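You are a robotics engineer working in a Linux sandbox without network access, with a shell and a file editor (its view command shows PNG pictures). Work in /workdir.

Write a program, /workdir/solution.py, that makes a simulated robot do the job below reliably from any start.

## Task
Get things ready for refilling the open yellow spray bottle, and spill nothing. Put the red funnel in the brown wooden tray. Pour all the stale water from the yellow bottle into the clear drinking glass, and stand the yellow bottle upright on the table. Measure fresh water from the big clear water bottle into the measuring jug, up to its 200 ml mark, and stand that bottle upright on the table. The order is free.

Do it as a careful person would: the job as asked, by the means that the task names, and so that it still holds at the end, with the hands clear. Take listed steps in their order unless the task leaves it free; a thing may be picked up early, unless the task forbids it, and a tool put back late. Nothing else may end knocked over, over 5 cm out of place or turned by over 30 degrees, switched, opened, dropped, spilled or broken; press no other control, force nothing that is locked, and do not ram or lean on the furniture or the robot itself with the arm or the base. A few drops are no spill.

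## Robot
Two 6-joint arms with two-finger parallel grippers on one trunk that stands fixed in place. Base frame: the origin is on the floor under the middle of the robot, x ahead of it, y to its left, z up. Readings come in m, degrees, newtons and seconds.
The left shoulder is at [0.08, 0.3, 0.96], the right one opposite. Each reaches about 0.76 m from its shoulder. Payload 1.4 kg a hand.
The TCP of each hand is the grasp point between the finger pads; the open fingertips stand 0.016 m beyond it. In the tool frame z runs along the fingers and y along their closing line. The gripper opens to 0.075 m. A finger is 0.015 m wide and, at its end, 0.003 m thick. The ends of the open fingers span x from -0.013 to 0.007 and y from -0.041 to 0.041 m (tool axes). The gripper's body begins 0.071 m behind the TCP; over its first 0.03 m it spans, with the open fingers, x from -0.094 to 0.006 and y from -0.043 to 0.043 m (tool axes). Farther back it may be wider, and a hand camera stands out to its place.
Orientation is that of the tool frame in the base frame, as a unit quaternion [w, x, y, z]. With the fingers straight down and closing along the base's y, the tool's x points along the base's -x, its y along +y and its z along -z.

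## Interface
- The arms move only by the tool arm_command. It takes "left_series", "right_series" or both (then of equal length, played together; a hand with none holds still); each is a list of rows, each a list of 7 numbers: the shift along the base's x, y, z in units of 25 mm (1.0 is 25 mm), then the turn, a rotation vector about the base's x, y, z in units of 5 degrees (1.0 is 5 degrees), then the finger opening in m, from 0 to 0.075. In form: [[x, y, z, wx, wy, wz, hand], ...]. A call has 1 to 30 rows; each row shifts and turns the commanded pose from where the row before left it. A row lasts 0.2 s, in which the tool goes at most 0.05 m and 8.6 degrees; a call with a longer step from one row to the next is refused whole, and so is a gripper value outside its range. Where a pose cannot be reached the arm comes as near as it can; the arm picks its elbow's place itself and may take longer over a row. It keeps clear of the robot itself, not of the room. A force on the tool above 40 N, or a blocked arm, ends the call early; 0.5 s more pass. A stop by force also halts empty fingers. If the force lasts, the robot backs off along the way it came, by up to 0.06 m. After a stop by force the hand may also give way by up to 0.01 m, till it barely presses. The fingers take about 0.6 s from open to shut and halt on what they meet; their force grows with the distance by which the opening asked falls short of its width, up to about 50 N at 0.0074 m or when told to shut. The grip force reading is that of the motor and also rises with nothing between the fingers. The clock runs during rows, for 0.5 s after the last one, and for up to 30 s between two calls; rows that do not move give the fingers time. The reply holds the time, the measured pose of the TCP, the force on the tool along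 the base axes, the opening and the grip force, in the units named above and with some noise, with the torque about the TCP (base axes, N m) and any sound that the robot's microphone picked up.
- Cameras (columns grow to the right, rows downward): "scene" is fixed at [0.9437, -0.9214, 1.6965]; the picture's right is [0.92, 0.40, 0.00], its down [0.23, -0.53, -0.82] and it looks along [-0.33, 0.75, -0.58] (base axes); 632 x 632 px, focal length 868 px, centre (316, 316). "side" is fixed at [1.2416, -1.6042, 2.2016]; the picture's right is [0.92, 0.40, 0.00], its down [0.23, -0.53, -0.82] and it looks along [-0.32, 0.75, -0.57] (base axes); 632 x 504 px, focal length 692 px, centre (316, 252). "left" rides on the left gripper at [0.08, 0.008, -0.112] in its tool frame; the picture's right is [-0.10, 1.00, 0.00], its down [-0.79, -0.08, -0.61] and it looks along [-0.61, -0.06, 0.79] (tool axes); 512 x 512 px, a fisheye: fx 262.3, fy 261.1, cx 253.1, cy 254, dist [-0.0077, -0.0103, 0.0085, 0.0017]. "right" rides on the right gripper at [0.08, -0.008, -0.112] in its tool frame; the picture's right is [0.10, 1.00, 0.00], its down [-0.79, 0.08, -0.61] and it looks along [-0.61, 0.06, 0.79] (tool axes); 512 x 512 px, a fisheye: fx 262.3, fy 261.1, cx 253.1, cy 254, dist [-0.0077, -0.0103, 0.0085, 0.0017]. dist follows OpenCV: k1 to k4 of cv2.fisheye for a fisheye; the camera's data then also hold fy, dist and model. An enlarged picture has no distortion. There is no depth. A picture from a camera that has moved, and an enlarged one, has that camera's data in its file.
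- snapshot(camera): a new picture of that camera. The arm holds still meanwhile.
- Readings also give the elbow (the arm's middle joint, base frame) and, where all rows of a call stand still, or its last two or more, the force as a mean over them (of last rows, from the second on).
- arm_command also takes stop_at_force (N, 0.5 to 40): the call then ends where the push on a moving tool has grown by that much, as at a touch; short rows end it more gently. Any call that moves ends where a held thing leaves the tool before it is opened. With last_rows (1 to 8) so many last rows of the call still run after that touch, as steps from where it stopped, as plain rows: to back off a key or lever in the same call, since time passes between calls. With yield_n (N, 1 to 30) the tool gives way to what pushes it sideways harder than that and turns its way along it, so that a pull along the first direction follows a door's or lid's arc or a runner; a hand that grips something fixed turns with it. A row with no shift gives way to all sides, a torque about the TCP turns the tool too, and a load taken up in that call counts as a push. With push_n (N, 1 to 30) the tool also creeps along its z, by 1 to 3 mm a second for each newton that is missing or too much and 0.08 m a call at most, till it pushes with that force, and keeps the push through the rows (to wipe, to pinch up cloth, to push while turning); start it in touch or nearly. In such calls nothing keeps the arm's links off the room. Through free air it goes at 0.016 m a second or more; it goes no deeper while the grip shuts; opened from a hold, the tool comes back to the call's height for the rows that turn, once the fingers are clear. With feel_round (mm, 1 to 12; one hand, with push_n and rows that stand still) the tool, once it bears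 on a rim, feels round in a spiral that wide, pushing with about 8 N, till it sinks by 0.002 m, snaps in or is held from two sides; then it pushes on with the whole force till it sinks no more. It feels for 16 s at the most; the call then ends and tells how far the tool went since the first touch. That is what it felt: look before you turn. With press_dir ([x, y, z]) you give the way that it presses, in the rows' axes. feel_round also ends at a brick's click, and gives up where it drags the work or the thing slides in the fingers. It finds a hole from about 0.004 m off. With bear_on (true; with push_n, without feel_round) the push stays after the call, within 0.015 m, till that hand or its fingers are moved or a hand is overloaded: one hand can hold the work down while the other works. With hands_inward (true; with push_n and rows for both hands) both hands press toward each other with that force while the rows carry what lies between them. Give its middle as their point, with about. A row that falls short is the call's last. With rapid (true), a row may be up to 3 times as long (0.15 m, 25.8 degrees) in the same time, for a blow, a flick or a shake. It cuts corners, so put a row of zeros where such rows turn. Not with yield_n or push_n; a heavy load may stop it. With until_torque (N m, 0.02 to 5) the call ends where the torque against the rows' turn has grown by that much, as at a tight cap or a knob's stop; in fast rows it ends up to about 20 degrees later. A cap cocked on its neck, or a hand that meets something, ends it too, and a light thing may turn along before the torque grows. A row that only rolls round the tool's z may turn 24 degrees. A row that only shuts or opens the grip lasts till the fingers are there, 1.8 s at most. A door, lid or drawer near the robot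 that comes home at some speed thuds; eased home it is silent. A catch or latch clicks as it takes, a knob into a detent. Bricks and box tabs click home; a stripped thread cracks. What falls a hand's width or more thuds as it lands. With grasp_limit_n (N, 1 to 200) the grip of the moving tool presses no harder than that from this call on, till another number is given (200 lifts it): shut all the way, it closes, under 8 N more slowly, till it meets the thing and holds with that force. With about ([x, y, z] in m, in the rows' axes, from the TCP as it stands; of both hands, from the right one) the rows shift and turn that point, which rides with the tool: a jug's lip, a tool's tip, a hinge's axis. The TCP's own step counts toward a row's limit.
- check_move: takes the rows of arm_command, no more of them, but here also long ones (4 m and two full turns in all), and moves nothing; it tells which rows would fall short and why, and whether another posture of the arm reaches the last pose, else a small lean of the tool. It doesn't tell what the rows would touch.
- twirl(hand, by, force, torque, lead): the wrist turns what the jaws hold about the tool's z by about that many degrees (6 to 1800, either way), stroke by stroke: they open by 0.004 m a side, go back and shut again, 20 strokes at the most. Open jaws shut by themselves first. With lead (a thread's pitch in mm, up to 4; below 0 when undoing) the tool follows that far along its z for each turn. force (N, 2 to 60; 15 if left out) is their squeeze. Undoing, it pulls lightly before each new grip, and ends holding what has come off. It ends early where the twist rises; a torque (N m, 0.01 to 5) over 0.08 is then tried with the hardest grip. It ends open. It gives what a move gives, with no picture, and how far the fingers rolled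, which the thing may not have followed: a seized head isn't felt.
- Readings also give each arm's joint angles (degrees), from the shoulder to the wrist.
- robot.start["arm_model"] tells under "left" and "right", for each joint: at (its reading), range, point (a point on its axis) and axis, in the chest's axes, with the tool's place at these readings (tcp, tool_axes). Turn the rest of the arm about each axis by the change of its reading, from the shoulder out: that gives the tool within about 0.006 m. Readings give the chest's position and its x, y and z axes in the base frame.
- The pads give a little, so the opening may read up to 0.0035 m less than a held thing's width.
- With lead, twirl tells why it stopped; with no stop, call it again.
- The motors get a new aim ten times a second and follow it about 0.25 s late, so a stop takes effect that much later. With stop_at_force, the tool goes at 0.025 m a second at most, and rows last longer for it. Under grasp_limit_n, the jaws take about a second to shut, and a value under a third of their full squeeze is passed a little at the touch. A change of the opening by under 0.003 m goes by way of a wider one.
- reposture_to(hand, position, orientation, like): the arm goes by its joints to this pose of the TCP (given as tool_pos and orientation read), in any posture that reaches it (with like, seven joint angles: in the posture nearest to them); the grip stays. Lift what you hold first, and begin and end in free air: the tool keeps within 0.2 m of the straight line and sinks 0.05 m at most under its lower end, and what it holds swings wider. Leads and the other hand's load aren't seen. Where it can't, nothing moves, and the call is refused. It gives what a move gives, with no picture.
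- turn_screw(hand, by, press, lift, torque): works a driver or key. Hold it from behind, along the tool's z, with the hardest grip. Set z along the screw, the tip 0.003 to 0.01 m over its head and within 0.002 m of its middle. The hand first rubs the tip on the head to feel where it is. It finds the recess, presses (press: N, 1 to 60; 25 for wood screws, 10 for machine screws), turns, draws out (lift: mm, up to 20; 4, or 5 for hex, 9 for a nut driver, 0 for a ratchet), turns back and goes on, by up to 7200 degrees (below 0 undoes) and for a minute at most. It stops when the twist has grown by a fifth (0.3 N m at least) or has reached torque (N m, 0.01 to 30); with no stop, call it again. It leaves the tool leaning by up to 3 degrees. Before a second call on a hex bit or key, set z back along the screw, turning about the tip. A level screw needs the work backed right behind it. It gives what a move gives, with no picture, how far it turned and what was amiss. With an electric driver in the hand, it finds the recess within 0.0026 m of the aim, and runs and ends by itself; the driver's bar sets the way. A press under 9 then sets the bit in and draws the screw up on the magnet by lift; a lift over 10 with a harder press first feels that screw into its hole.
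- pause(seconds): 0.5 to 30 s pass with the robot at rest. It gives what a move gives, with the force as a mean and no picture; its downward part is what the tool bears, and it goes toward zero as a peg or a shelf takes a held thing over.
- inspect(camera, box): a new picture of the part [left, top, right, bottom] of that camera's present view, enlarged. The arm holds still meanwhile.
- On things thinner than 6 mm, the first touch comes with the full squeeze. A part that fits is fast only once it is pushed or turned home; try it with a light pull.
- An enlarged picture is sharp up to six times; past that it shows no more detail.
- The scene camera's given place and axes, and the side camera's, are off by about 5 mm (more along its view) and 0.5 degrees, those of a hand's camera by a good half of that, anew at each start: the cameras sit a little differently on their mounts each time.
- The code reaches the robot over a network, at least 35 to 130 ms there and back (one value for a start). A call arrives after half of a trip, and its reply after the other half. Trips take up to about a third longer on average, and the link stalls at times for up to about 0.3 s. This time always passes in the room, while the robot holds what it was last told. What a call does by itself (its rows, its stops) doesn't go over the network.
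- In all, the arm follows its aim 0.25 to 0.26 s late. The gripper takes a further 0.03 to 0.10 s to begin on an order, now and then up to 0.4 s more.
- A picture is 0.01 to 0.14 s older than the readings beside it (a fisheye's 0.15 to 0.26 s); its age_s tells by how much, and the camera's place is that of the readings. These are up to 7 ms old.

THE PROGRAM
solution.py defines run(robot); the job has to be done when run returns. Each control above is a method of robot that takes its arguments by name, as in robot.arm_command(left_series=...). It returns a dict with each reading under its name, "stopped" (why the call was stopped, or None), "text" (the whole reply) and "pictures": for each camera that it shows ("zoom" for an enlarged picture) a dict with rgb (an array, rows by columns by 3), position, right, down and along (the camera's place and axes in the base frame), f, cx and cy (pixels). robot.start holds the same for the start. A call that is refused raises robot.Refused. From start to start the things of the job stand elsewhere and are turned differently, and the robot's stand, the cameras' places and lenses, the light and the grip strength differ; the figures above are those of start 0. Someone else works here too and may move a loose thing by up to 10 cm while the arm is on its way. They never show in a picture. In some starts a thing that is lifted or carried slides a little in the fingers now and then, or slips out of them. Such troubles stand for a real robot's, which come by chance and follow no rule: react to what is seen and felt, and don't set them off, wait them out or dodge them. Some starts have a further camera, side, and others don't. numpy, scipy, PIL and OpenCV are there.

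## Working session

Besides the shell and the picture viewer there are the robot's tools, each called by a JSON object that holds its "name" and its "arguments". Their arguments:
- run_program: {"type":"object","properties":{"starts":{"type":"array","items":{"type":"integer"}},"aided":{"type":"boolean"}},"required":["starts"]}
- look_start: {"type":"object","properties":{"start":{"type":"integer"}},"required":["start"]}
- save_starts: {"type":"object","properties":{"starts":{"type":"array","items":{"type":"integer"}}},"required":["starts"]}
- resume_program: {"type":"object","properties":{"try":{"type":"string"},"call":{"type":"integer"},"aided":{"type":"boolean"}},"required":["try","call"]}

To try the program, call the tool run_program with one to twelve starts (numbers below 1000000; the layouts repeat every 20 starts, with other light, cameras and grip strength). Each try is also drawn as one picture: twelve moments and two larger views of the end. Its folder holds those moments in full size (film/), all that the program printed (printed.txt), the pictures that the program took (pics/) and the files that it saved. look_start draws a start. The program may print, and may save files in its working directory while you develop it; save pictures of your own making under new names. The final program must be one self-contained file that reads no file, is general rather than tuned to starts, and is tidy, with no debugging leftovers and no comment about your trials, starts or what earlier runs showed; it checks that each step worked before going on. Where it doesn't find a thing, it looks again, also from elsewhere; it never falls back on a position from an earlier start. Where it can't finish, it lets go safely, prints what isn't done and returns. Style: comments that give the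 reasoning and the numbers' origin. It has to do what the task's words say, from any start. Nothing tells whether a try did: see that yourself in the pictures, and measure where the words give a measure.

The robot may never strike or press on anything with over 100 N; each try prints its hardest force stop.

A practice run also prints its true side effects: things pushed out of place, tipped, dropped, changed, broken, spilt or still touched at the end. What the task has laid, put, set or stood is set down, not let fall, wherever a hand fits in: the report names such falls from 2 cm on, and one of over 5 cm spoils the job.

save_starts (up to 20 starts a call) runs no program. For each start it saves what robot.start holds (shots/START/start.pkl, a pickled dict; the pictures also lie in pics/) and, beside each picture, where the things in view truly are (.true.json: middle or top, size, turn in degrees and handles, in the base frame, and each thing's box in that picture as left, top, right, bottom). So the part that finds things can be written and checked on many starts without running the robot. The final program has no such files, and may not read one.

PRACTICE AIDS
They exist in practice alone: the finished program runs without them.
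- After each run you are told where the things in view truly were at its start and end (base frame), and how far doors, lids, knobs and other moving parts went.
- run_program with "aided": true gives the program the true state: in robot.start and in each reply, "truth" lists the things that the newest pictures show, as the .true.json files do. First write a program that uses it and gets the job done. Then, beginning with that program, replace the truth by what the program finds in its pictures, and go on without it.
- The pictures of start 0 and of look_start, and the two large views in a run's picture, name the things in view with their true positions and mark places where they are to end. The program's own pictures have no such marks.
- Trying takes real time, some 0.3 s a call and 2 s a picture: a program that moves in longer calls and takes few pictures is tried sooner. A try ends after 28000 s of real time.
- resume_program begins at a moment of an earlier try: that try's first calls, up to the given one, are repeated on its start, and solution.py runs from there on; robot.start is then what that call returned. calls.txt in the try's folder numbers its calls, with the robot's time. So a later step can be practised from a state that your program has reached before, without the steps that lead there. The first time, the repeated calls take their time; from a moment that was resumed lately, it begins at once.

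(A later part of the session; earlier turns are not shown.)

{"name": "run_program", "arguments": {"starts": [100,101,102,103,104,105,106,107,108,109,110,111]}}

```text
start 100: the program ran to its end; ended at 450 s after 499 calls; force stops 0; side effects: none; picture: runs/032_start100/film.png
truly, at the start (base frame, m): funnel middle [0.504, -0.174, 0.782], turned -6.0 degrees; tray top [0.735, 0.156, 0.759], turned -45.0 degrees; yellow spray bottle middle [0.42, 0.148, 0.827], turned -4.0 degrees; tumbler middle [0.445, -0.064, 0.796], turned -44.0 degrees; pine table top [0.479, 0.197, 0.75], turned -45.0 degrees; big water bottle middle [0.643, -0.218, 0.908], turned 45.0 degrees; measuring jug middle [0.611, -0.003, 0.822], turned -45.0 degrees; sponge middle [0.325, 0.325, 0.766]; hand mirror middle [0.361, 0.474, 0.756], turned -41.0 degrees; teaspoon middle [0.223, 0.421, 0.757], turned -37.0 degrees; yellow sprayer nozzle middle [0.42, 0.527, 0.764], turned to 180.0 degrees (shut 0.0, open 180.0); yellow sprayer trigger middle [0.404, 0.543, 0.787], turned to -0.0 degrees (shut 0.0, open 24.0); spray head middle [0.358, 0.59, 0.823], turned 135.0 degrees; blue sprayer trigger middle [0.772, 0.377, 0.903], turned to -0.0 degrees (shut 0.0, open 24.0); blue sprayer nozzle middle [0.769, 0.381, 0.935], turned to 180.0 degrees (shut 0.0, open 180.0); wooden tray middle [0.735, 0.156, 0.781], turned -45.0 degrees
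truly, at the end (base frame, m): funnel middle [0.687, 0.186, 0.791], turned 11.0 degrees; tray top [0.735, 0.156, 0.759], turned -45.0 degrees; yellow spray bottle middle [0.427, 0.157, 0.827], turned -2.0 degrees; tumbler middle [0.445, -0.064, 0.796], turned -44.0 degrees; pine table top [0.479, 0.197, 0.75], turned -45.0 degrees; big water bottle middle [0.65, -0.218, 0.908], turned 51.0 degrees; measuring jug middle [0.611, -0.003, 0.822], turned -45.0 degrees; sponge middle [0.325, 0.325, 0.766]; teaspoon middle [0.223, 0.421, 0.757], turned -37.0 degrees; hand mirror middle [0.361, 0.474, 0.756], turned -41.0 degrees
truly, parts that move: yellow sprayer nozzle turns from 0 (shut) to 180 (open) degrees: 180 at the start, 180 to 180 on the way, 180 at the end; yellow sprayer trigger turns from 0 (shut) to 24 (open) degrees: -0 at the start, -0 to -0 on the way, -0 at the end; blue sprayer trigger turns from 0 (shut) to 24 (open) degrees: -0 at the start, -0 to -0 on the way, -0 at the end; blue sprayer nozzle turns from 0 (shut) to 180 (open) degrees: 180 at the start, 180 to 180 on the way, 180 at the end
Done: putting the funnel in the tray.
Done: emptying the yellow bottle into the glass and standing it up.
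Done: measuring 200 ml into the jug and standing the big bottle up.
The jug holds about 198 ml.

start 101: the program ran to its end; ended at 493 s after 640 calls; force stops 0; side effects: none; picture: runs/032_start101/film.png
truly, at the start (base frame, m): funnel middle [0.324, 0.103, 0.782], turned 10.0 degrees; tray top [0.78, 0.14, 0.759], turned -90.0 degrees; yellow spray bottle middle [0.564, 0.36, 0.827], turned 10.0 degrees; tumbler middle [0.333, 0.213, 0.796], turned -99.0 degrees; pine table top [0.628, 0.35, 0.75], turned -90.0 degrees; big water bottle middle [0.465, -0.09, 0.908], turned -143.0 degrees; measuring jug middle [0.58, 0.115, 0.822], turned -90.0 degrees; paper towel middle [0.679, -0.249, 0.757], its own corners [[0.592, -0.184, 0.754], [0.591, -0.186, 0.755], [0.785, -0.229, 0.757], [0.785, -0.228, 0.756]], 54% lying open; paper towel middle [0.678, -0.247, 0.755], its own corners [[0.591, -0.183, 0.752], [0.591, -0.183, 0.753], [0.784, -0.226, 0.755], [0.784, -0.226, 0.755]], 54% lying open; paper towel middle [0.686, -0.233, 0.751], its own corners [[0.626, -0.171, 0.75], [0.626, -0.171, 0.751], [0.77, -0.211, 0.751], [0.77, -0.211, 0.75]], 54% lying open; paper towel middle [0.687, -0.235, 0.752], its own corners [[0.625, -0.173, 0.752], [0.625, -0.174, 0.752], [0.772, -0.213, 0.752], [0.772, -0.213, 0.751]], 55% lying open; paper towel middle [0.692, -0.246, 0.754], its own corners [[0.618, -0.18, 0.754], [0.618, -0.18, 0.755], [0.79, -0.227, 0.754], [0.79, -0.227, 0.753]], 54% lying open; paper towel middle [0.694, -0.244, 0.753], its own corners [[0.622, -0.175, 0.753], [0.622, -0.175, 0.753], [0.792, -0.23, 0.751], [0.792, -0.229, 0.75]], 54% lying open; sponge middle [0.61, 0.55, 0.766]; wooden tray middle [0.78, 0.14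, 0.781], turned -90.0 degrees; teaspoon middle [0.605, 0.69, 0.757], turned -82.0 degrees
truly, at the end (base frame, m): funnel middle [0.748, 0.2, 0.791], turned 43.0 degrees; tray top [0.78, 0.14, 0.759], turned -90.0 degrees; yellow spray bottle middle [0.558, 0.349, 0.827], turned 13.0 degrees; tumbler middle [0.333, 0.213, 0.796], turned -99.0 degrees; pine table top [0.628, 0.35, 0.75], turned -90.0 degrees; big water bottle middle [0.47, -0.094, 0.908], turned -144.0 degrees; measuring jug middle [0.58, 0.115, 0.822], turned -90.0 degrees
truly, parts that move: blue sprayer nozzle turns from 0 (shut) to 180 (open) degrees: 180 at the start, 180 to 180 on the way, 180 at the end; blue sprayer trigger turns from 0 (shut) to 24 (open) degrees: -0 at the start, -0 to -0 on the way, -0 at the end; yellow sprayer nozzle turns from 0 (shut) to 180 (open) degrees: 180 at the start, 180 to 180 on the way, 180 at the end; yellow sprayer trigger turns from 0 (shut) to 24 (open) degrees: -0 at the start, -0 to -0 on the way, -0 at the end
Planning anew: the funnel did not stay in place.
Trouble: the left arm was stopped: stopped in row 5 (left hand): the held thing left the tool; the commanded pose is now the measured one.
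Trouble: the yellow bottle has slipped out of the fingers.
Done: putting the funnel in the tray.
Done: emptying the yellow bottle into the glass and standing it up.
Done: measuring 200 ml into the jug and standing the big bottle up.
The jug holds about 200 ml.

start 102: the program ran to its end; ended at 464 s after 493 calls; force stops 0; side effects: none; picture: runs/032_start102/film.png
truly, at the start (base frame, m): funnel middle [0.371, 0.071, 0.782], turned -163.0 degrees; tray top [0.73, -0.01, 0.759], turned -90.0 degrees; yellow spray bottle middle [0.551, 0.177, 0.827], turned -161.0 degrees; tumbler middle [0.379, 0.249, 0.796], turned -55.0 degrees; pine table top [0.578, 0.2, 0.75], turned -90.0 degrees; big water bottle middle [0.609, -0.268, 0.908], turned -77.0 degrees; measuring jug middle [0.534, -0.085, 0.822], turned -81.0 degrees; sponge middle [0.56, 0.4, 0.766]; paper towel middle [0.628, -0.397, 0.755], its own corners [[0.541, -0.333, 0.752], [0.541, -0.333, 0.753], [0.734, -0.376, 0.755], [0.734, -0.376, 0.755]], 54% lying open; paper towel middle [0.629, -0.399, 0.757], its own corners [[0.542, -0.334, 0.754], [0.541, -0.336, 0.755], [0.735, -0.379, 0.757], [0.735, -0.378, 0.756]], 54% lying open; paper towel middle [0.636, -0.383, 0.751], its own corners [[0.576, -0.321, 0.75], [0.576, -0.321, 0.751], [0.72, -0.361, 0.751], [0.72, -0.361, 0.75]], 54% lying open; paper towel middle [0.637, -0.385, 0.752], its own corners [[0.575, -0.323, 0.752], [0.575, -0.324, 0.752], [0.722, -0.363, 0.752], [0.722, -0.363, 0.751]], 55% lying open; paper towel middle [0.642, -0.396, 0.754], its own corners [[0.568, -0.33, 0.754], [0.568, -0.33, 0.755], [0.74, -0.377, 0.754], [0.74, -0.377, 0.753]], 54% lying open; paper towel middle [0.644, -0.394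, 0.753], its own corners [[0.572, -0.325, 0.753], [0.572, -0.325, 0.753], [0.742, -0.38, 0.751], [0.742, -0.379, 0.75]], 54% lying open; teaspoon middle [0.555, 0.54, 0.757], turned -82.0 degrees; hand mirror middle [0.69, 0.48, 0.756], turned -86.0 degrees
truly, at the end (base frame, m): funnel middle [0.691, 0.045, 0.791], turned -132.0 degrees; tray top [0.73, -0.01, 0.759], turned -90.0 degrees; yellow spray bottle middle [0.555, 0.175, 0.827], turned -161.0 degrees; tumbler middle [0.379, 0.249, 0.796], turned -55.0 degrees; pine table top [0.578, 0.2, 0.75], turned -90.0 degrees; big water bottle middle [0.614, -0.27, 0.908], turned -77.0 degrees; measuring jug middle [0.534, -0.085, 0.822], turned -81.0 degrees
truly, parts that move: blue sprayer nozzle turns from 0 (shut) to 180 (open) degrees: 180 at the start, 180 to 180 on the way, 180 at the end; blue sprayer trigger turns from 0 (shut) to 24 (open) degrees: -0 at the start, -0 to -0 on the way, -0 at the end; yellow sprayer nozzle turns from 0 (shut) to 180 (open) degrees: 180 at the start, 180 to 180 on the way, 180 at the end
Done: putting the funnel in the tray.
Done: emptying the yellow bottle into the glass and standing it up.
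Done: measuring 200 ml into the jug and standing the big bottle up.
The jug holds about 199 ml.

start 103: the program ran to its end; ended at 795 s after 847 calls; force stops 0; side effects: none; picture: runs/032_start103/film.png
truly, at the start (base frame, m): funnel middle [0.312, 0.04, 0.782], turned -68.0 degrees; tray top [0.68, -0.01, 0.759], turned -90.0 degrees; yellow spray bottle middle [0.592, 0.25, 0.827], turned -8.0 degrees; tumbler middle [0.374, 0.209, 0.796], turned -92.0 degrees; pine table top [0.528, 0.2, 0.75], turned -90.0 degrees; big water bottle middle [0.37, -0.185, 0.908], turned 9.0 degrees; measuring jug middle [0.463, -0.01, 0.822], turned -82.0 degrees; sponge middle [0.51, 0.4, 0.766]; paper towel middle [0.578, -0.397, 0.755], its own corners [[0.491, -0.333, 0.752], [0.491, -0.333, 0.753], [0.684, -0.376, 0.755], [0.684, -0.376, 0.755]], 54% lying open; paper towel middle [0.579, -0.399, 0.757], its own corners [[0.492, -0.334, 0.754], [0.491, -0.336, 0.755], [0.685, -0.379, 0.757], [0.685, -0.378, 0.756]], 54% lying open; paper towel middle [0.586, -0.383, 0.751], its own corners [[0.526, -0.321, 0.75], [0.526, -0.321, 0.751], [0.67, -0.361, 0.751], [0.67, -0.361, 0.75]], 54% lying open; paper towel middle [0.587, -0.385, 0.752], its own corners [[0.525, -0.323, 0.752], [0.525, -0.324, 0.752], [0.672, -0.363, 0.752], [0.672, -0.363, 0.751]], 55% lying open; paper towel middle [0.592, -0.396, 0.754], its own corners [[0.518, -0.33, 0.754], [0.518, -0.33, 0.755], [0.69, -0.377, 0.754], [0.69, -0.377, 0.753]], 54% lying open; paper towel middle [0.594, -0.394, 0.753], its own corners [[0.522, -0.325, 0.753], [0.522, -0.325, 0.753], [0.692, -0.38, 0.751], [0.692, -0.379, 0.75]], 54% lying open; teaspoon middle [0.505, 0.54, 0.757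], turned -82.0 degrees; hand mirror middle [0.64, 0.48, 0.756], turned -86.0 degrees
truly, at the end (base frame, m): funnel middle [0.672, 0.043, 0.791], turned -24.0 degrees; tray top [0.68, -0.01, 0.759], turned -90.0 degrees; yellow spray bottle middle [0.599, 0.251, 0.827], turned -5.0 degrees; tumbler middle [0.374, 0.209, 0.796], turned -92.0 degrees; pine table top [0.528, 0.2, 0.75], turned -90.0 degrees; big water bottle middle [0.375, -0.202, 0.908], turned 18.0 degrees; measuring jug middle [0.463, -0.01, 0.822], turned -82.0 degrees
truly, parts that move: blue sprayer nozzle turns from 0 (shut) to 180 (open) degrees: 180 at the start, 180 to 180 on the way, 180 at the end; blue sprayer trigger turns from 0 (shut) to 24 (open) degrees: -0 at the start, -0 to -0 on the way, -0 at the end; yellow sprayer nozzle turns from 0 (shut) to 180 (open) degrees: 180 at the start, 180 to 180 on the way, 180 at the end; yellow sprayer trigger turns from 0 (shut) to 24 (open) degrees: -0 at the start, -0 to -0 on the way, -0 at the end
Trouble: the water in the jug can't be seen any more.
Trouble: no camera sees into the jug.
Done: putting the funnel in the tray.
Done: emptying the yellow bottle into the glass and standing it up.
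Done: measuring 200 ml into the jug and standing the big bottle up.
The jug holds about 200 ml.

start 104: the program ran to its end; ended at 413 s after 430 calls; force stops 0; side effects: none; picture: runs/032_start104/film.png
truly, at the start (base frame, m): funnel middle [0.276, 0.087, 0.782], turned -116.0 degrees; tray top [0.73, 0.04, 0.759], turned -90.0 degrees; yellow spray bottle middle [0.626, 0.316, 0.827], turned -107.0 degrees; tumbler middle [0.393, 0.239, 0.796], turned -68.0 degrees; pine table top [0.578, 0.25, 0.75], turned -90.0 degrees; big water bottle middle [0.473, -0.169, 0.908], turned -2.0 degrees; measuring jug middle [0.519, 0.026, 0.822], turned -101.0 degrees; sponge middle [0.56, 0.45, 0.766]; paper towel middle [0.629, -0.349, 0.757], its own corners [[0.542, -0.284, 0.754], [0.541, -0.286, 0.755], [0.735, -0.329, 0.757], [0.735, -0.328, 0.756]], 54% lying open; paper towel middle [0.628, -0.347, 0.755], its own corners [[0.541, -0.283, 0.752], [0.541, -0.283, 0.753], [0.734, -0.326, 0.755], [0.734, -0.326, 0.755]], 54% lying open; paper towel middle [0.636, -0.333, 0.751], its own corners [[0.576, -0.271, 0.75], [0.576, -0.271, 0.751], [0.72, -0.311, 0.751], [0.72, -0.311, 0.75]], 54% lying open; paper towel middle [0.637, -0.335, 0.752], its own corners [[0.575, -0.273, 0.752], [0.575, -0.274, 0.752], [0.722, -0.313, 0.752], [0.722, -0.313, 0.751]], 55% lying open; paper towel middle [0.642, -0.346, 0.754], its own corners [[0.568, -0.28, 0.754], [0.568, -0.28, 0.755], [0.74, -0.327, 0.754], [0.74, -0.327, 0.753]], 54% lying open; paper towel middle [0.644, -0.344, 0.753], its own corners [[0.572, -0.275, 0.753], [0.572, -0.275, 0.753], [0.742, -0.33, 0.751], [0.742, -0.329, 0.75]], 54% lying open; teaspoon middle [0.555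, 0.59, 0.757], turned -82.0 degrees; hand mirror middle [0.69, 0.53, 0.756], turned -86.0 degrees
truly, at the end (base frame, m): funnel middle [0.723, 0.089, 0.791], turned -39.0 degrees; tray top [0.73, 0.04, 0.759], turned -90.0 degrees; yellow spray bottle middle [0.629, 0.315, 0.827], turned -108.0 degrees; tumbler middle [0.393, 0.239, 0.796], turned -68.0 degrees; pine table top [0.578, 0.25, 0.75], turned -90.0 degrees; big water bottle middle [0.476, -0.174, 0.908], turned -2.0 degrees; measuring jug middle [0.519, 0.026, 0.822], turned -101.0 degrees
truly, parts that move: blue sprayer nozzle turns from 0 (shut) to 180 (open) degrees: 180 at the start, 180 to 180 on the way, 180 at the end; blue sprayer trigger turns from 0 (shut) to 24 (open) degrees: -0 at the start, -0 to -0 on the way, -0 at the end; yellow sprayer nozzle turns from 0 (shut) to 180 (open) degrees: 180 at the start, 180 to 180 on the way, 180 at the end; yellow sprayer trigger turns from 0 (shut) to 24 (open) degrees: -0 at the start, -0 to -0 on the way, -0 at the end; kitchen scale tare button slides from 0 (shut) to 2 (open) mm: -0 at the start, -0 to -0 on the way, -0 at the end
Done: putting the funnel in the tray.
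Done: emptying the yellow bottle into the glass and standing it up.
Done: measuring 200 ml into the jug and standing the big bottle up.
The jug holds about 199 ml.

start 105: the program ran to its end; ended at 486 s after 534 calls; force stops 0; side effects: none; picture: runs/032_start105/film.png
truly, at the start (base frame, m): funnel middle [0.354, -0.039, 0.782], turned 8.0 degrees; tray top [0.73, -0.01, 0.759], turned -90.0 degrees; yellow spray bottle middle [0.548, 0.186, 0.827], turned 25.0 degrees; tumbler middle [0.394, 0.167, 0.796], turned -79.0 degrees; pine table top [0.578, 0.2, 0.75], turned -90.0 degrees; big water bottle middle [0.609, -0.257, 0.908], turned -155.0 degrees; measuring jug middle [0.53, -0.035, 0.822], turned -90.0 degrees; sponge middle [0.56, 0.4, 0.766]; paper towel middle [0.628, -0.397, 0.755], its own corners [[0.541, -0.333, 0.752], [0.541, -0.333, 0.753], [0.734, -0.376, 0.755], [0.734, -0.376, 0.755]], 54% lying open; paper towel middle [0.629, -0.399, 0.757], its own corners [[0.542, -0.334, 0.754], [0.541, -0.336, 0.755], [0.735, -0.379, 0.757], [0.735, -0.378, 0.756]], 54% lying open; paper towel middle [0.636, -0.383, 0.751], its own corners [[0.576, -0.321, 0.75], [0.576, -0.321, 0.751], [0.72, -0.361, 0.751], [0.72, -0.361, 0.75]], 54% lying open; paper towel middle [0.637, -0.385, 0.752], its own corners [[0.575, -0.323, 0.752], [0.575, -0.324, 0.752], [0.722, -0.363, 0.752], [0.722, -0.363, 0.751]], 55% lying open; paper towel middle [0.642, -0.396, 0.754], its own corners [[0.568, -0.33, 0.754], [0.568, -0.33, 0.755], [0.74, -0.377, 0.754], [0.74, -0.377, 0.753]], 54% lying open; paper towel middle [0.644, -0.394, 0.753], its own corners [[0.572, -0.325, 0.753], [0.572, -0.325, 0.753], [0.742, -0.38, 0.751],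 [0.742, -0.379, 0.75]], 54% lying open; teaspoon middle [0.555, 0.54, 0.757], turned -82.0 degrees; hand mirror middle [0.69, 0.48, 0.756], turned -86.0 degrees
truly, at the end (base frame, m): funnel middle [0.701, -0.098, 0.791], turned -73.0 degrees; tray top [0.73, -0.01, 0.759], turned -90.0 degrees; yellow spray bottle middle [0.553, 0.184, 0.827], turned 25.0 degrees; tumbler middle [0.394, 0.167, 0.796], turned -79.0 degrees; pine table top [0.578, 0.2, 0.75], turned -90.0 degrees; big water bottle middle [0.615, -0.257, 0.908], turned -155.0 degrees; measuring jug middle [0.53, -0.035, 0.822], turned -90.0 degrees
truly, parts that move: blue sprayer nozzle turns from 0 (shut) to 180 (open) degrees: 180 at the start, 180 to 180 on the way, 180 at the end; blue sprayer trigger turns from 0 (shut) to 24 (open) degrees: -0 at the start, -0 to -0 on the way, -0 at the end; yellow sprayer trigger turns from 0 (shut) to 24 (open) degrees: -0 at the start, -0 to -0 on the way, -0 at the end; yellow sprayer nozzle turns from 0 (shut) to 180 (open) degrees: 180 at the start, 180 to 180 on the way, 180 at the end
Done: putting the funnel in the tray.
Done: emptying the yellow bottle into the glass and standing it up.
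Done: measuring 200 ml into the jug and standing the big bottle up.
The jug holds about 198 ml.

start 106: the program ran to its end; ended at 468 s after 495 calls; force stops 0; side effects: none; picture: runs/032_start106/film.png
truly, at the start (base frame, m): funnel middle [0.366, 0.018, 0.782], turned 172.0 degrees; tray top [0.73, 0.09, 0.759], turned -90.0 degrees; yellow spray bottle middle [0.538, 0.369, 0.827], turned 59.0 degrees; tumbler middle [0.327, 0.202, 0.796], turned -129.0 degrees; pine table top [0.578, 0.3, 0.75], turned -90.0 degrees; big water bottle middle [0.37, -0.142, 0.908], turned -161.0 degrees; measuring jug middle [0.523, 0.069, 0.822], turned -78.0 degrees; paper towel middle [0.629, -0.299, 0.757], its own corners [[0.542, -0.234, 0.754], [0.541, -0.236, 0.755], [0.735, -0.279, 0.757], [0.735, -0.278, 0.756]], 54% lying open; paper towel middle [0.628, -0.297, 0.755], its own corners [[0.541, -0.233, 0.752], [0.541, -0.233, 0.753], [0.734, -0.276, 0.755], [0.734, -0.276, 0.755]], 54% lying open; paper towel middle [0.636, -0.283, 0.751], its own corners [[0.576, -0.221, 0.75], [0.576, -0.221, 0.751], [0.72, -0.261, 0.751], [0.72, -0.261, 0.75]], 54% lying open; paper towel middle [0.637, -0.285, 0.752], its own corners [[0.575, -0.223, 0.752], [0.575, -0.224, 0.752], [0.722, -0.263, 0.752], [0.722, -0.263, 0.751]], 55% lying open; paper towel middle [0.642, -0.296, 0.754], its own corners [[0.568, -0.23, 0.754], [0.568, -0.23, 0.755], [0.74, -0.277, 0.754], [0.74, -0.277, 0.753]], 54% lying open; paper towel middle [0.644, -0.294, 0.753], its own corners [[0.572, -0.225, 0.753], [0.572, -0.225, 0.753], [0.742, -0.28, 0.751], [0.742, -0.279, 0.75]], 54% lying open; sponge middle [0.56, 0.5, 0.766]; teaspoon middle [0.555, 0.64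, 0.757], turned -82.0 degrees; hand mirror middle [0.69, 0.58, 0.756], turned -86.0 degrees
truly, at the end (base frame, m): funnel middle [0.713, 0.145, 0.791], turned -165.0 degrees; tray top [0.73, 0.09, 0.759], turned -90.0 degrees; yellow spray bottle middle [0.541, 0.371, 0.827], turned 58.0 degrees; tumbler middle [0.327, 0.202, 0.796], turned -129.0 degrees; pine table top [0.578, 0.3, 0.75], turned -90.0 degrees; big water bottle middle [0.37, -0.15, 0.908], turned -160.0 degrees; measuring jug middle [0.523, 0.069, 0.822], turned -78.0 degrees
truly, parts that move: blue sprayer nozzle turns from 0 (shut) to 180 (open) degrees: 180 at the start, 180 to 180 on the way, 180 at the end; blue sprayer trigger turns from 0 (shut) to 24 (open) degrees: -0 at the start, -0 to -0 on the way, -0 at the end; yellow sprayer nozzle turns from 0 (shut) to 180 (open) degrees: 180 at the start, 180 to 180 on the way, 180 at the end; yellow sprayer trigger turns from 0 (shut) to 24 (open) degrees: -0 at the start, -0 to -0 on the way, -0 at the end
Done: putting the funnel in the tray.
Done: emptying the yellow bottle into the glass and standing it up.
Done: measuring 200 ml into the jug and standing the big bottle up.
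The jug holds about 201 ml.

start 107: the program ran to its end; ended at 455 s after 510 calls; force stops 0; side effects: none; picture: runs/032_start107/film.png
truly, at the start (base frame, m): funnel middle [0.281, 0.034, 0.782], turned 80.0 degrees; tray top [0.73, 0.04, 0.759], turned -90.0 degrees; yellow spray bottle middle [0.494, 0.303, 0.827], turned 17.0 degrees; tumbler middle [0.307, 0.217, 0.796], turned -13.0 degrees; pine table top [0.578, 0.25, 0.75], turned -90.0 degrees; big water bottle middle [0.451, -0.2, 0.908], turned -60.0 degrees; measuring jug middle [0.527, 0.033, 0.822], turned -93.0 degrees; sponge middle [0.56, 0.45, 0.766]; paper towel middle [0.629, -0.349, 0.757], its own corners [[0.542, -0.284, 0.754], [0.541, -0.286, 0.755], [0.735, -0.329, 0.757], [0.735, -0.328, 0.756]], 54% lying open; paper towel middle [0.628, -0.347, 0.755], its own corners [[0.541, -0.283, 0.752], [0.541, -0.283, 0.753], [0.734, -0.326, 0.755], [0.734, -0.326, 0.755]], 54% lying open; paper towel middle [0.636, -0.333, 0.751], its own corners [[0.576, -0.271, 0.75], [0.576, -0.271, 0.751], [0.72, -0.311, 0.751], [0.72, -0.311, 0.75]], 54% lying open; paper towel middle [0.637, -0.335, 0.752], its own corners [[0.575, -0.273, 0.752], [0.575, -0.274, 0.752], [0.722, -0.313, 0.752], [0.722, -0.313, 0.751]], 55% lying open; paper towel middle [0.642, -0.346, 0.754], its own corners [[0.568, -0.28, 0.754], [0.568, -0.28, 0.755], [0.74, -0.327, 0.754], [0.74, -0.327, 0.753]], 54% lying open; paper towel middle [0.644, -0.344, 0.753], its own corners [[0.572, -0.275, 0.753], [0.572, -0.275, 0.753], [0.742, -0.33, 0.751], [0.742, -0.329, 0.75]], 54% lying open; teaspoon middle [0.555, 0.59, 0.757], turned -82.0 degrees; hand mirror middle [0.69, 0.53, 0.756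], turned -86.0 degrees
truly, at the end (base frame, m): funnel middle [0.727, 0.095, 0.791], turned 5.0 degrees; tray top [0.73, 0.04, 0.759], turned -90.0 degrees; yellow spray bottle middle [0.499, 0.305, 0.827], turned 17.0 degrees; tumbler middle [0.307, 0.217, 0.796], turned -13.0 degrees; pine table top [0.578, 0.25, 0.75], turned -90.0 degrees; big water bottle middle [0.455, -0.204, 0.908], turned -60.0 degrees; measuring jug middle [0.527, 0.033, 0.822], turned -93.0 degrees
truly, parts that move: blue sprayer nozzle turns from 0 (shut) to 180 (open) degrees: 180 at the start, 180 to 180 on the way, 180 at the end; blue sprayer trigger turns from 0 (shut) to 24 (open) degrees: -0 at the start, -0 to -0 on the way, -0 at the end; yellow sprayer nozzle turns from 0 (shut) to 180 (open) degrees: 180 at the start, 180 to 180 on the way, 180 at the end; yellow sprayer trigger turns from 0 (shut) to 24 (open) degrees: -0 at the start, -0 to -0 on the way, -0 at the end; kitchen scale tare button slides from 0 (shut) to 2 (open) mm: -0 at the start, -0 to -0 on the way, -0 at the end
Planning anew: the funnel did not stay in place.
Done: putting the funnel in the tray.
Done: emptying the yellow bottle into the glass and standing it up.
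Done: measuring 200 ml into the jug and standing the big bottle up.
The jug holds about 198 ml.

start 108: the program ran to its end; ended at 406 s after 446 calls; force stops 0; side effects: none; picture: runs/032_start108/film.png
truly, at the start (base frame, m): funnel middle [0.383, -0.017, 0.782], turned 125.0 degrees; tray top [0.721, -0.019, 0.759], turned -88.0 degrees; yellow spray bottle middle [0.526, 0.211, 0.827], turned 86.0 degrees; tumbler middle [0.397, 0.153, 0.796], turned -111.0 degrees; pine table top [0.578, 0.2, 0.75], turned -90.0 degrees; big water bottle middle [0.494, -0.22, 0.908], turned 5.0 degrees; measuring jug middle [0.524, 0.016, 0.822], turned 89.0 degrees; sponge middle [0.56, 0.4, 0.766]; teaspoon middle [0.555, 0.54, 0.757], turned -82.0 degrees; hand mirror middle [0.69, 0.48, 0.756], turned -86.0 degrees; paper towel middle [0.628, -0.397, 0.755], its own corners [[0.541, -0.333, 0.752], [0.541, -0.333, 0.753], [0.734, -0.376, 0.755], [0.734, -0.376, 0.755]], 54% lying open; paper towel middle [0.629, -0.399, 0.757], its own corners [[0.542, -0.334, 0.754], [0.541, -0.336, 0.755], [0.735, -0.379, 0.757], [0.735, -0.378, 0.756]], 54% lying open; paper towel middle [0.636, -0.383, 0.751], its own corners [[0.576, -0.321, 0.75], [0.576, -0.321, 0.751], [0.72, -0.361, 0.751], [0.72, -0.361, 0.75]], 54% lying open; paper towel middle [0.637, -0.385, 0.752], its own corners [[0.575, -0.323, 0.752], [0.575, -0.324, 0.752], [0.722, -0.363, 0.752], [0.722, -0.363, 0.751]], 55% lying open; paper towel middle [0.642, -0.396, 0.754], its own corners [[0.568, -0.33, 0.754], [0.568, -0.33, 0.755], [0.74, -0.377, 0.754], [0.74, -0.377, 0.753]], 54% lying open; paper towel middle [0.644, -0.394, 0.753], its own corners [[0.572, -0.325,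 0.753], [0.572, -0.325, 0.753], [0.742, -0.38, 0.751], [0.742, -0.379, 0.75]], 54% lying open
truly, at the end (base frame, m): funnel middle [0.699, 0.071, 0.791], turned 147.0 degrees; tray top [0.721, -0.019, 0.759], turned -88.0 degrees; yellow spray bottle middle [0.53, 0.21, 0.827], turned 86.0 degrees; tumbler middle [0.397, 0.153, 0.796], turned -111.0 degrees; pine table top [0.578, 0.2, 0.75], turned -90.0 degrees; big water bottle middle [0.491, -0.221, 0.908], turned -8.0 degrees; measuring jug middle [0.524, 0.016, 0.822], turned 89.0 degrees
truly, parts that move: blue sprayer nozzle turns from 0 (shut) to 180 (open) degrees: 180 at the start, 180 to 180 on the way, 180 at the end; blue sprayer trigger turns from 0 (shut) to 24 (open) degrees: -0 at the start, -0 to -0 on the way, -0 at the end; yellow sprayer nozzle turns from 0 (shut) to 180 (open) degrees: 180 at the start, 180 to 180 on the way, 180 at the end; yellow sprayer trigger turns from 0 (shut) to 24 (open) degrees: -0 at the start, -0 to -0 on the way, -0 at the end
Done: putting the funnel in the tray.
Done: emptying the yellow bottle into the glass and standing it up.
Done: measuring 200 ml into the jug and standing the big bottle up.
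The jug holds about 198 ml.

start 109: the program ran to its end; ended at 421 s after 473 calls; force stops 0; side effects: none; picture: runs/032_start109/film.png
truly, at the start (base frame, m): funnel middle [0.518, -0.133, 0.782], turned -47.0 degrees; tray top [0.735, 0.226, 0.759], turned -45.0 degrees; yellow spray bottle middle [0.436, 0.24, 0.827], turned -160.0 degrees; tumbler middle [0.433, -0.045, 0.796], turned 98.0 degrees; pine table top [0.479, 0.267, 0.75], turned -45.0 degrees; big water bottle middle [0.745, -0.088, 0.908], turned -87.0 degrees; measuring jug middle [0.611, 0.067, 0.822], turned -45.0 degrees; sponge middle [0.325, 0.396, 0.766]; teaspoon middle [0.223, 0.491, 0.757], turned -37.0 degrees; hand mirror middle [0.361, 0.544, 0.756], turned -41.0 degrees; yellow sprayer nozzle middle [0.42, 0.598, 0.764], turned to 180.0 degrees (shut 0.0, open 180.0); yellow sprayer trigger middle [0.404, 0.614, 0.787], turned to -0.0 degrees (shut 0.0, open 24.0); spray head middle [0.358, 0.66, 0.823], turned 135.0 degrees; seed tray middle [0.113, 0.651, 0.772], turned -42.0 degrees; kitchen scale tare button middle [0.236, 0.71, 0.769], slid to -0.0 (shut 0.0, open 0.002)
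truly, at the end (base frame, m): funnel middle [0.695, 0.258, 0.791], turned -2.0 degrees; tray top [0.735, 0.226, 0.759], turned -45.0 degrees; yellow spray bottle middle [0.434, 0.242, 0.827], turned -160.0 degrees; tumbler middle [0.433, -0.045, 0.796], turned 98.0 degrees; pine table top [0.479, 0.267, 0.75], turned -45.0 degrees; big water bottle middle [0.747, -0.093, 0.908], turned -87.0 degrees; measuring jug middle [0.611, 0.067, 0.822], turned -45.0 degrees; sponge middle [0.325, 0.396, 0.766]; teaspoon middle [0.223, 0.491, 0.757], turned -37.0 degrees; hand mirror middle [0.361, 0.544, 0.756], turned -41.0 degrees
truly, parts that move: yellow sprayer nozzle turns from 0 (shut) to 180 (open) degrees: 180 at the start, 180 to 180 on the way, 180 at the end; yellow sprayer trigger turns from 0 (shut) to 24 (open) degrees: -0 at the start, -0 to -0 on the way, -0 at the end; kitchen scale tare button slides from 0 (shut) to 2 (open) mm: -0 at the start, -0 to -0 on the way, -0 at the end; blue sprayer nozzle turns from 0 (shut) to 180 (open) degrees: 180 at the start, 180 to 180 on the way, 180 at the end; blue sprayer trigger turns from 0 (shut) to 24 (open) degrees: -0 at the start, -0 to -0 on the way, -0 at the end
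Planning anew: the big bottle did not stay in place.
Done: putting the funnel in the tray.
Done: emptying the yellow bottle into the glass and standing it up.
Done: measuring 200 ml into the jug and standing the big bottle up.
The jug holds about 198 ml.

start 110: the program ran to its end; ended at 445 s after 473 calls; force stops 0; side effects: none; picture: runs/032_start110/film.png
truly, at the start (base frame, m): funnel middle [0.291, -0.058, 0.782], turned 43.0 degrees; tray top [0.73, 0.09, 0.759], turned -90.0 degrees; yellow spray bottle middle [0.499, 0.215, 0.827], turned -15.0 degrees; tumbler middle [0.284, 0.194, 0.796], turned 141.0 degrees; pine table top [0.578, 0.3, 0.75], turned -90.0 degrees; big water bottle middle [0.519, -0.109, 0.908], turned -20.0 degrees; measuring jug middle [0.49, 0.066, 0.822], turned -15.0 degrees; paper towel middle [0.629, -0.299, 0.757], its own corners [[0.542, -0.234, 0.754], [0.541, -0.236, 0.755], [0.735, -0.279, 0.757], [0.735, -0.278, 0.756]], 54% lying open; paper towel middle [0.628, -0.297, 0.755], its own corners [[0.541, -0.233, 0.752], [0.541, -0.233, 0.753], [0.734, -0.276, 0.755], [0.734, -0.276, 0.755]], 54% lying open; paper towel middle [0.637, -0.285, 0.752], its own corners [[0.575, -0.223, 0.752], [0.575, -0.224, 0.752], [0.722, -0.263, 0.752], [0.722, -0.263, 0.751]], 55% lying open; paper towel middle [0.642, -0.296, 0.754], its own corners [[0.568, -0.23, 0.754], [0.568, -0.23, 0.755], [0.74, -0.277, 0.754], [0.74, -0.277, 0.753]], 54% lying open; paper towel middle [0.644, -0.294, 0.753], its own corners [[0.572, -0.225, 0.753], [0.572, -0.225, 0.753], [0.742, -0.28, 0.751], [0.742, -0.279, 0.75]], 54% lying open; sponge middle [0.56, 0.5, 0.766]; teaspoon middle [0.555, 0.64, 0.757],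 turned -82.0 degrees; hand mirror middle [0.69, 0.58, 0.756], turned -86.0 degrees; wooden tray middle [0.73, 0.09, 0.781], turned -90.0 degrees
truly, at the end (base frame, m): funnel middle [0.693, 0.151, 0.791], turned 114.0 degrees; tray top [0.73, 0.09, 0.759], turned -90.0 degrees; yellow spray bottle middle [0.503, 0.213, 0.827], turned -15.0 degrees; tumbler middle [0.284, 0.194, 0.796], turned 141.0 degrees; pine table top [0.578, 0.3, 0.75], turned -90.0 degrees; big water bottle middle [0.524, -0.107, 0.908], turned -20.0 degrees; measuring jug middle [0.49, 0.066, 0.822], turned -15.0 degrees
truly, parts that move: blue sprayer trigger turns from 0 (shut) to 24 (open) degrees: -0 at the start, -0 to -0 on the way, -0 at the end; blue sprayer nozzle turns from 0 (shut) to 180 (open) degrees: 180 at the start, 180 to 180 on the way, 180 at the end; yellow sprayer trigger turns from 0 (shut) to 24 (open) degrees: -0 at the start, -0 to -0 on the way, -0 at the end; yellow sprayer nozzle turns from 0 (shut) to 180 (open) degrees: 180 at the start, 180 to 180 on the way, 180 at the end
Done: putting the funnel in the tray.
Done: emptying the yellow bottle into the glass and standing it up.
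Done: measuring 200 ml into the jug and standing the big bottle up.
The jug holds about 200 ml.

start 111: the program ran to its end; ended at 422 s after 521 calls; force stops 0; side effects: none; picture: runs/032_start111/film.png
truly, at the start (base frame, m): funnel middle [0.347, -0.131, 0.782], turned 2.0 degrees; tray top [0.73, 0.04, 0.759], turned -90.0 degrees; yellow spray bottle middle [0.438, 0.33, 0.827], turned -149.0 degrees; tumbler middle [0.379, 0.177, 0.796], turned 48.0 degrees; pine table top [0.578, 0.25, 0.75], turned -90.0 degrees; big water bottle middle [0.405, -0.242, 0.908], turned -81.0 degrees; measuring jug middle [0.53, 0.015, 0.822], turned -90.0 degrees; paper towel middle [0.629, -0.349, 0.757], its own corners [[0.542, -0.284, 0.754], [0.541, -0.286, 0.755], [0.735, -0.329, 0.757], [0.735, -0.328, 0.756]], 54% lying open; paper towel middle [0.628, -0.347, 0.755], its own corners [[0.541, -0.283, 0.752], [0.541, -0.283, 0.753], [0.734, -0.326, 0.755], [0.734, -0.326, 0.755]], 54% lying open; paper towel middle [0.636, -0.333, 0.751], its own corners [[0.576, -0.271, 0.75], [0.576, -0.271, 0.751], [0.72, -0.311, 0.751], [0.72, -0.311, 0.75]], 54% lying open; paper towel middle [0.637, -0.335, 0.752], its own corners [[0.575, -0.273, 0.752], [0.575, -0.274, 0.752], [0.722, -0.313, 0.752], [0.722, -0.313, 0.751]], 55% lying open; paper towel middle [0.642, -0.346, 0.754], its own corners [[0.568, -0.28, 0.754], [0.568, -0.28, 0.755], [0.74, -0.327, 0.754], [0.74, -0.327, 0.753]], 54% lying open; paper towel middle [0.644, -0.344, 0.753], its own corners [[0.572, -0.275, 0.753], [0.572, -0.275, 0.753], [0.742, -0.33, 0.751], [0.742, -0.329, 0.75]], 54% lying open; sponge middle [0.56, 0.45, 0.766]; bottle cap middle [0.8, -0.2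, 0.759], turned -90.0 degrees; teaspoon middle [0.555, 0.59, 0.757], turned -82.0 degrees
truly, at the end (base frame, m): funnel middle [0.723, 0.098, 0.791], turned 24.0 degrees; tray top [0.73, 0.04, 0.759], turned -90.0 degrees; yellow spray bottle middle [0.441, 0.328, 0.827], turned -149.0 degrees; tumbler middle [0.379, 0.177, 0.796], turned 48.0 degrees; pine table top [0.578, 0.25, 0.75], turned -90.0 degrees; big water bottle middle [0.398, -0.239, 0.908], turned -105.0 degrees; measuring jug middle [0.53, 0.015, 0.822], turned -90.0 degrees
truly, parts that move: blue sprayer nozzle turns from 0 (shut) to 180 (open) degrees: 180 at the start, 180 to 180 on the way, 180 at the end; blue sprayer trigger turns from 0 (shut) to 24 (open) degrees: -0 at the start, -0 to -0 on the way, -0 at the end; yellow sprayer nozzle turns from 0 (shut) to 180 (open) degrees: 180 at the start, 180 to 180 on the way, 180 at the end; yellow sprayer trigger turns from 0 (shut) to 24 (open) degrees: -0 at the start, -0 to -0 on the way, -0 at the end
Planning anew: the funnel did not stay in place.
Done: putting the funnel in the tray.
Done: emptying the yellow bottle into the glass and standing it up.
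Done: measuring 200 ml into the jug and standing the big bottle up.
The jug holds about 197 ml.
```

```bash
cd /workdir; cat dev/lv.sh dev/ck1.py; grep -v "hand \|search\|   way" runs/032_start103/log.txt | cut -c1-170 | sed -n '1,200p'
```

```text
#!/bin/bash
# lv.sh RUN: the levels read while measuring
cd /workdir/runs; for r in "$@"; do echo "--- $r"; grep -E "STOPPED|SOUND|!!|REFUSED" $r/log.txt | cut -c1-170 | head -6; awk '/== (stream|measure)/{f=1} /== put/{f=0} f' $r/log.txt | grep -E "level|amount" | grep -v None | sed -E 's/ +level//; s/^[0-9]+ //; s/[0-9.]+ mm //; s/ ml tilt /@/' | tr '\n' ';' | cut -c1-900; echo; done
from rl import *
import sys
ims=[]
for run in sys.argv[1:]:
    L=load(run); I=[i for i in pics(L,name='inspect') if L[i]['tag'].startswith(('stream','measure'))]
    last={}
    for i in I[-4:]: last[L[i]['kw']['camera']]=i
    hand=[c for c in last if c in SIGN]; i=last[hand[0]] if hand else I[-1]
    v=view_of(L,i); jug=things_of(L,i)['jug']
    c=v.name; ref=L[pics(L,1,i,cam=[c],name='snapshot')[-1]]['reply']['pictures'][c]; v.camera=v.camera@camera_pose(ref).inv()@camera_pose(v.lens); v.screens['load']=held_of(L,i).balls()
    fit([(v,jug)],{v.camera:[.003]*3+[.01]*3},.007)
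    # rectify: a virtual upright camera at the same eye
    eye=v.camera.p; c=jug.p+UP*.04; z=unit(c-eye); x=unit(np.cross(z,UP)); y=np.cross(z,x)
    gx,gy=np.meshgrid(np.linspace(-.065,.065,480),np.linspace(-.05,.06,400))
    u=v.project(c+gx[...,None]*x+gy[...,None]*y).astype(np.float32)
    im=cv2.remap(v.lens['rgb'],u[...,0],u[...,1],cv2.INTER_CUBIC).astype(float)
    lo,hi=np.percentile(im,(1,99.5)); im=np.clip((im-lo)/(hi-lo)*255,0,255).astype(np.uint8)
    P=waterline(jug,eye,MARK)[0][0][[0,8,24,40,56,64]]; d=P-eye; d=d/(d@z)[:,None]*norm(c-eye)
    for a,b in zip(d@x,d@y): cv2.circle(im,(int((a+.065)/.13*479),int((b+.05)/.11*399)),2,(0,255,0),-1)
    ims.append(label(im,run[4:]+' '+L[i]['kw']['camera']+' %.2f'%v.agreement(jug)[0]))
save('a.png',grid(ims,4 if len(ims)>6 else 3))
0 0s == prepare  wall 0
11 12s    err {} 
11 12s == take funnel wall 51
36 55s    taken left 0.0148 36.0 tilt 1.3
39 55s      load 0.90 d [ 2.1 -1.1  0.6] tilt 1.3 > 1.7 w 0.0148
39 55s == put l fun wall 140
60 75s      load 0.71 d [-0.2 -0.9 -0.6] tilt 0.4 > 1.3 w 0.0148
68 84s      lowered: foot 12.1 tilt 0.7
78 94s    err {} 
78 94s == take yellow bottle wall 246
107 124s    taken left 0.0604 36.1 tilt 0.3
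110 124s      load 0.80 d [-0.7  0.6 -0.5] tilt 0.5 > 0.5 w 0.0604
110 124s == pour l yel wall 319
115 133s      WIDTH 0.0597 0.0574
123 138s      load 0.81 d [-1.5 -2.7 -2.6] tilt 65.3 > 64.6 w 0.0574
132 147s      load 0.82 d [-1.7 -2.3  1. ] tilt 82.8 > 80.9 w 0.0566
134 149s    gauge ['right']
134 149s == empty l yel wall 390
146 171s      level 29.2 mm 197 ml tilt 129.8
148 174s      level 29.2 mm 197 ml tilt 129.8
153 181s == put l yel wall 631
166 193s      load 0.81 d [-3.4  0.8 -1.1] tilt 0.2 > 1.3 w 0.0559
174 203s      lowered: foot 2.3 tilt 1.4
184 213s    err {} 
184 213s == take big bottle wall 729
228 257s    taken left 0.0661 32.6 tilt 0.4
232 257s      load 0.71 d [-1.7 -1.1  0.4] tilt 0.4 > 0.4 w 0.0661
232 257s == pour l big wall 867
252 272s      load 0.62 d [ 4.1 -0.6 -1.6] tilt 54.8 > 54.1 w 0.0661
268 284s      load 0.66 d [ 0.2 -0.9 -2.7] tilt 83.1 > 81.4 w 0.0661
272 287s    gauge ['right']
272 287s == measure l big wall 986
275 290s      level None tilt 86.0
278 292s      level None tilt 86.6
281 295s      level None tilt 87.0
284 298s      level None tilt 87.5
287 300s      level None tilt 87.8
290 303s      level None tilt 88.4
293 306s      level None tilt 88.7
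296 308s      level None tilt 89.1
299 311s      level None tilt 89.5
302 314s      level None tilt 89.9
305 316s      level None tilt 90.5
308 319s      level None tilt 91.1
311 322s      level 12.2 mm 71 ml tilt 91.5
314 326s      level 14.8 mm 89 ml tilt 86.4
318 332s      level 14.7 mm 88 ml tilt 84.3
322 338s      level 14.8 mm 89 ml tilt 85.0
326 343s      level 15.7 mm 96 ml tilt 85.4
330 349s      level 16.9 mm 105 ml tilt 86.3
334 354s      level None tilt 87.2
334 354s !! measure the water in the jug can't be seen any more 
341 361s == clear_hands  wall 3155
341 361s == put l big wall 3155
360 374s      load 0.70 d [ 0.  -6.3 11.3] tilt 0.9 > 0.5 w 0.0642
374 387s      lowered: foot 8.3 tilt 3.1
385 398s    err {} 
412 417s == clear_hands  wall 3416
414 417s == take big bottle wall 3422
462 460s    taken left 0.065 33.9 tilt 0.6
466 460s      load 0.68 d [-1.9  0.2  3.2] tilt 0.6 > 0.7 w 0.065
466 460s == pour l big wall 3620
488 476s      load 0.69 d [ 3.2  0.  -4.3] tilt 56.3 > 55.1 w 0.065
504 488s      load 0.70 d [ 0.4 -0.   0.2] tilt 82.6 > 82.4 w 0.065
505 489s !! __init__ no camera sees into the jug 
512 496s == clear_hands  wall 3756
512 496s == put l big wall 3756
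531 508s      load 0.69 d [-2.7 -1.1  2.8] tilt 0.0 > 0.5 w 0.065
543 520s      lowered: foot 2.0 tilt 1.6
553 530s    err {} 
577 548s == clear_hands  wall 3955
579 548s == take big bottle wall 3961
627 591s    taken left 0.065 32.9 tilt 0.5
631 591s      load 0.72 d [-0.9 -1.2  3.4] tilt 0.5 > 0.4 w 0.065
631 591s == pour l big wall 4126
650 604s      load 0.62 d [-1.4 -1.2 -2. ] tilt 55.0 > 54.0 w 0.0642
665 615s      load 0.62 d [-1.1  1.6 -2.7] tilt 83.2 > 82.3 w 0.0642
667 617s    gauge ['right', 'scene']
667 617s == measure l big wall 4220
671 620s      level 21.0 mm 136 ml tilt 86.1
675 625s      level 21.0 mm 136 ml tilt 80.1
680 630s      level 21.0 mm 136 ml tilt 77.9
685 636s      level 20.9 mm 135 ml tilt 78.3
690 642s      level 21.0 mm 135 ml tilt 79.0
695 648s      level 21.1 mm 136 ml tilt 79.8
700 654s      level 21.0 mm 135 ml tilt 80.1
705 660s      level 21.0 mm 135 ml tilt 80.6
710 666s      level 21.0 mm 135 ml tilt 81.3
715 671s      level 21.0 mm 135 ml tilt 81.9
720 677s      level 21.0 mm 136 ml tilt 82.1
725 683s      level 21.0 mm 135 ml tilt 82.9
730 689s      level 21.0 mm 136 ml tilt 83.6
735 695s      level 21.1 mm 136 ml tilt 84.1
740 700s      level 21.3 mm 137 ml tilt 84.4
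745 706s      level 21.5 mm 139 ml tilt 85.2
750 712s      level 23.1 mm 151 ml tilt 85.6
755 718s      level 25.0 mm 165 ml tilt 86.4
760 724s      level 26.7 mm 178 ml tilt 86.5
765 730s      level 28.9 mm 195 ml tilt 86.6
770 736s      level 29.6 mm 200 ml tilt 86.1
772 736s      level 29.6 mm 200 ml tilt 86.1
772 736s    amount 200
780 743s == put l big wall 5134
799 754s      load 0.70 d [-1.3 -2.7  1.6] tilt 1.4 > 4.3 w 0.0635
810 765s      lowered: foot 1.4 tilt 1.4
821 776s    err {} 
821 776s == clear_hands  wall 5216
847 795s end wall 5261 cpu 66
```

```bash
cd /workdir; grep -v "hand \|search\|   way\|level" runs/032_start101/log.txt | cut -c1-200 | sed -n '1,80p'; grep -h lowered runs/032_*/log.txt | awk '{printf "%s/%s ", $5, $7}'; echo; grep -H "SOUND" runs/032_*/log.txt | cut -c1-200
```

```text
0 0s == prepare  wall 0
18 12s    err {} 
18 12s == take funnel wall 67
43 40s !! review the funnel did not stay in place 
45 44s == take funnel wall 127
80 75s    taken left 0.0146 33.6 tilt 0.8
85 75s      load 0.70 d [ 0.  -1.1 -0.4] tilt 0.8 > 2.1 w 0.0146
85 75s == put l fun wall 210
117 96s      load 0.75 d [ 0.2  0.4 -0.2] tilt 0.6 > 0.9 w 0.0146
127 106s      lowered: foot 10.1 tilt 1.7
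139 118s    err {} 
139 118s == take yellow bottle wall 338
179 146s STOPPED stopped in row 5 (left hand): the held thing left the tool; the commanded pose is now the measured one
180 148s    regain
181 149s !! arrive the left arm was stopped: stopped in row 5 (left hand): the held thing left the tool; the commanded pose is now the measured one 
181 149s == clear_hands  wall 432
181 149s == put l yel wall 432
182 150s STOPPED stopped in row 3 (left hand): the held thing left the tool; the commanded pose is now the measured one
183 152s    regain
184 152s !! arrive the yellow bottle has slipped out of the fingers 
189 159s == take big bottle wall 444
228 189s    taken left 0.065 34.1 tilt 0.6
233 189s      load 0.58 d [-1.3 -1.4 -1.6] tilt 0.6 > 1.5 w 0.065
233 189s == pour l big wall 537
253 200s      load 0.70 d [ 1.2  4.  -1.2] tilt 55.3 > 54.5 w 0.0651
269 210s      load 0.65 d [-0.5 -0.3  0.3] tilt 83.3 > 83.7 w 0.0652
275 212s    gauge ['right', 'scene', 'side']
275 212s == measure l big wall 615
401 309s    amount 200
409 316s == put l big wall 3722
432 327s      load 0.59 d [-0.3 -1.   3.8] tilt 0.6 > 0.9 w 0.0648
443 336s      lowered: foot 0.6 tilt 1.4
454 346s    err {} {'yellow bottle'}
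454 346s == clear_hands  wall 3854
479 360s == take yellow bottle wall 3930
510 387s    taken left 0.0598 37.7 tilt 0.9
515 387s      load 0.81 d [1.6 1.8 1.2] tilt 1.3 > 1.6 w 0.0598
515 387s == pour l yel wall 4030
536 400s      load 0.81 d [-0.1  1.   1.1] tilt 65.2 > 65.4 w 0.0598
554 413s      load 0.82 d [ 0.6  0.5 -1.4] tilt 83.0 > 83.1 w 0.0596
558 415s    gauge ['scene', 'right']
558 415s == empty l yel wall 4162
579 446s == put l yel wall 4353
602 463s      load 0.79 d [ 0.2 -0.2  3.1] tilt 0.3 > 0.4 w 0.0594
610 472s      lowered: foot 4.4 tilt 0.5
623 483s    err {} 
623 483s == clear_hands  wall 4441
640 493s end wall 4467 cpu 56
10.0/0.2 1.3/1.5 0.9/1.4 10.1/1.7 0.6/1.4 4.4/0.5 11.5/1.1 1.0/1.4 0.3/1.0 12.1/0.7 2.3/1.4 8.3/3.1 2.0/1.6 1.4/1.4 10.8/1.2 0.7/0.4 -1.6/1.4 14.9/2.6 0.4/1.3 2.5/1.7 12.7/0.8 2.2/1.1 -1.3/1.6 22.1/11.9 -1.0/1.7 -0.1/1.2 11.0/0.8 -0.2/1.2 0.1/0.9 7.5/1.4 -1.1/0.6 -4.4/1.1 12.1/2.1 -1.3/1.6 2.7/1.1 12.7/0.8 -0.2/2.0 2.0/1.2 
```

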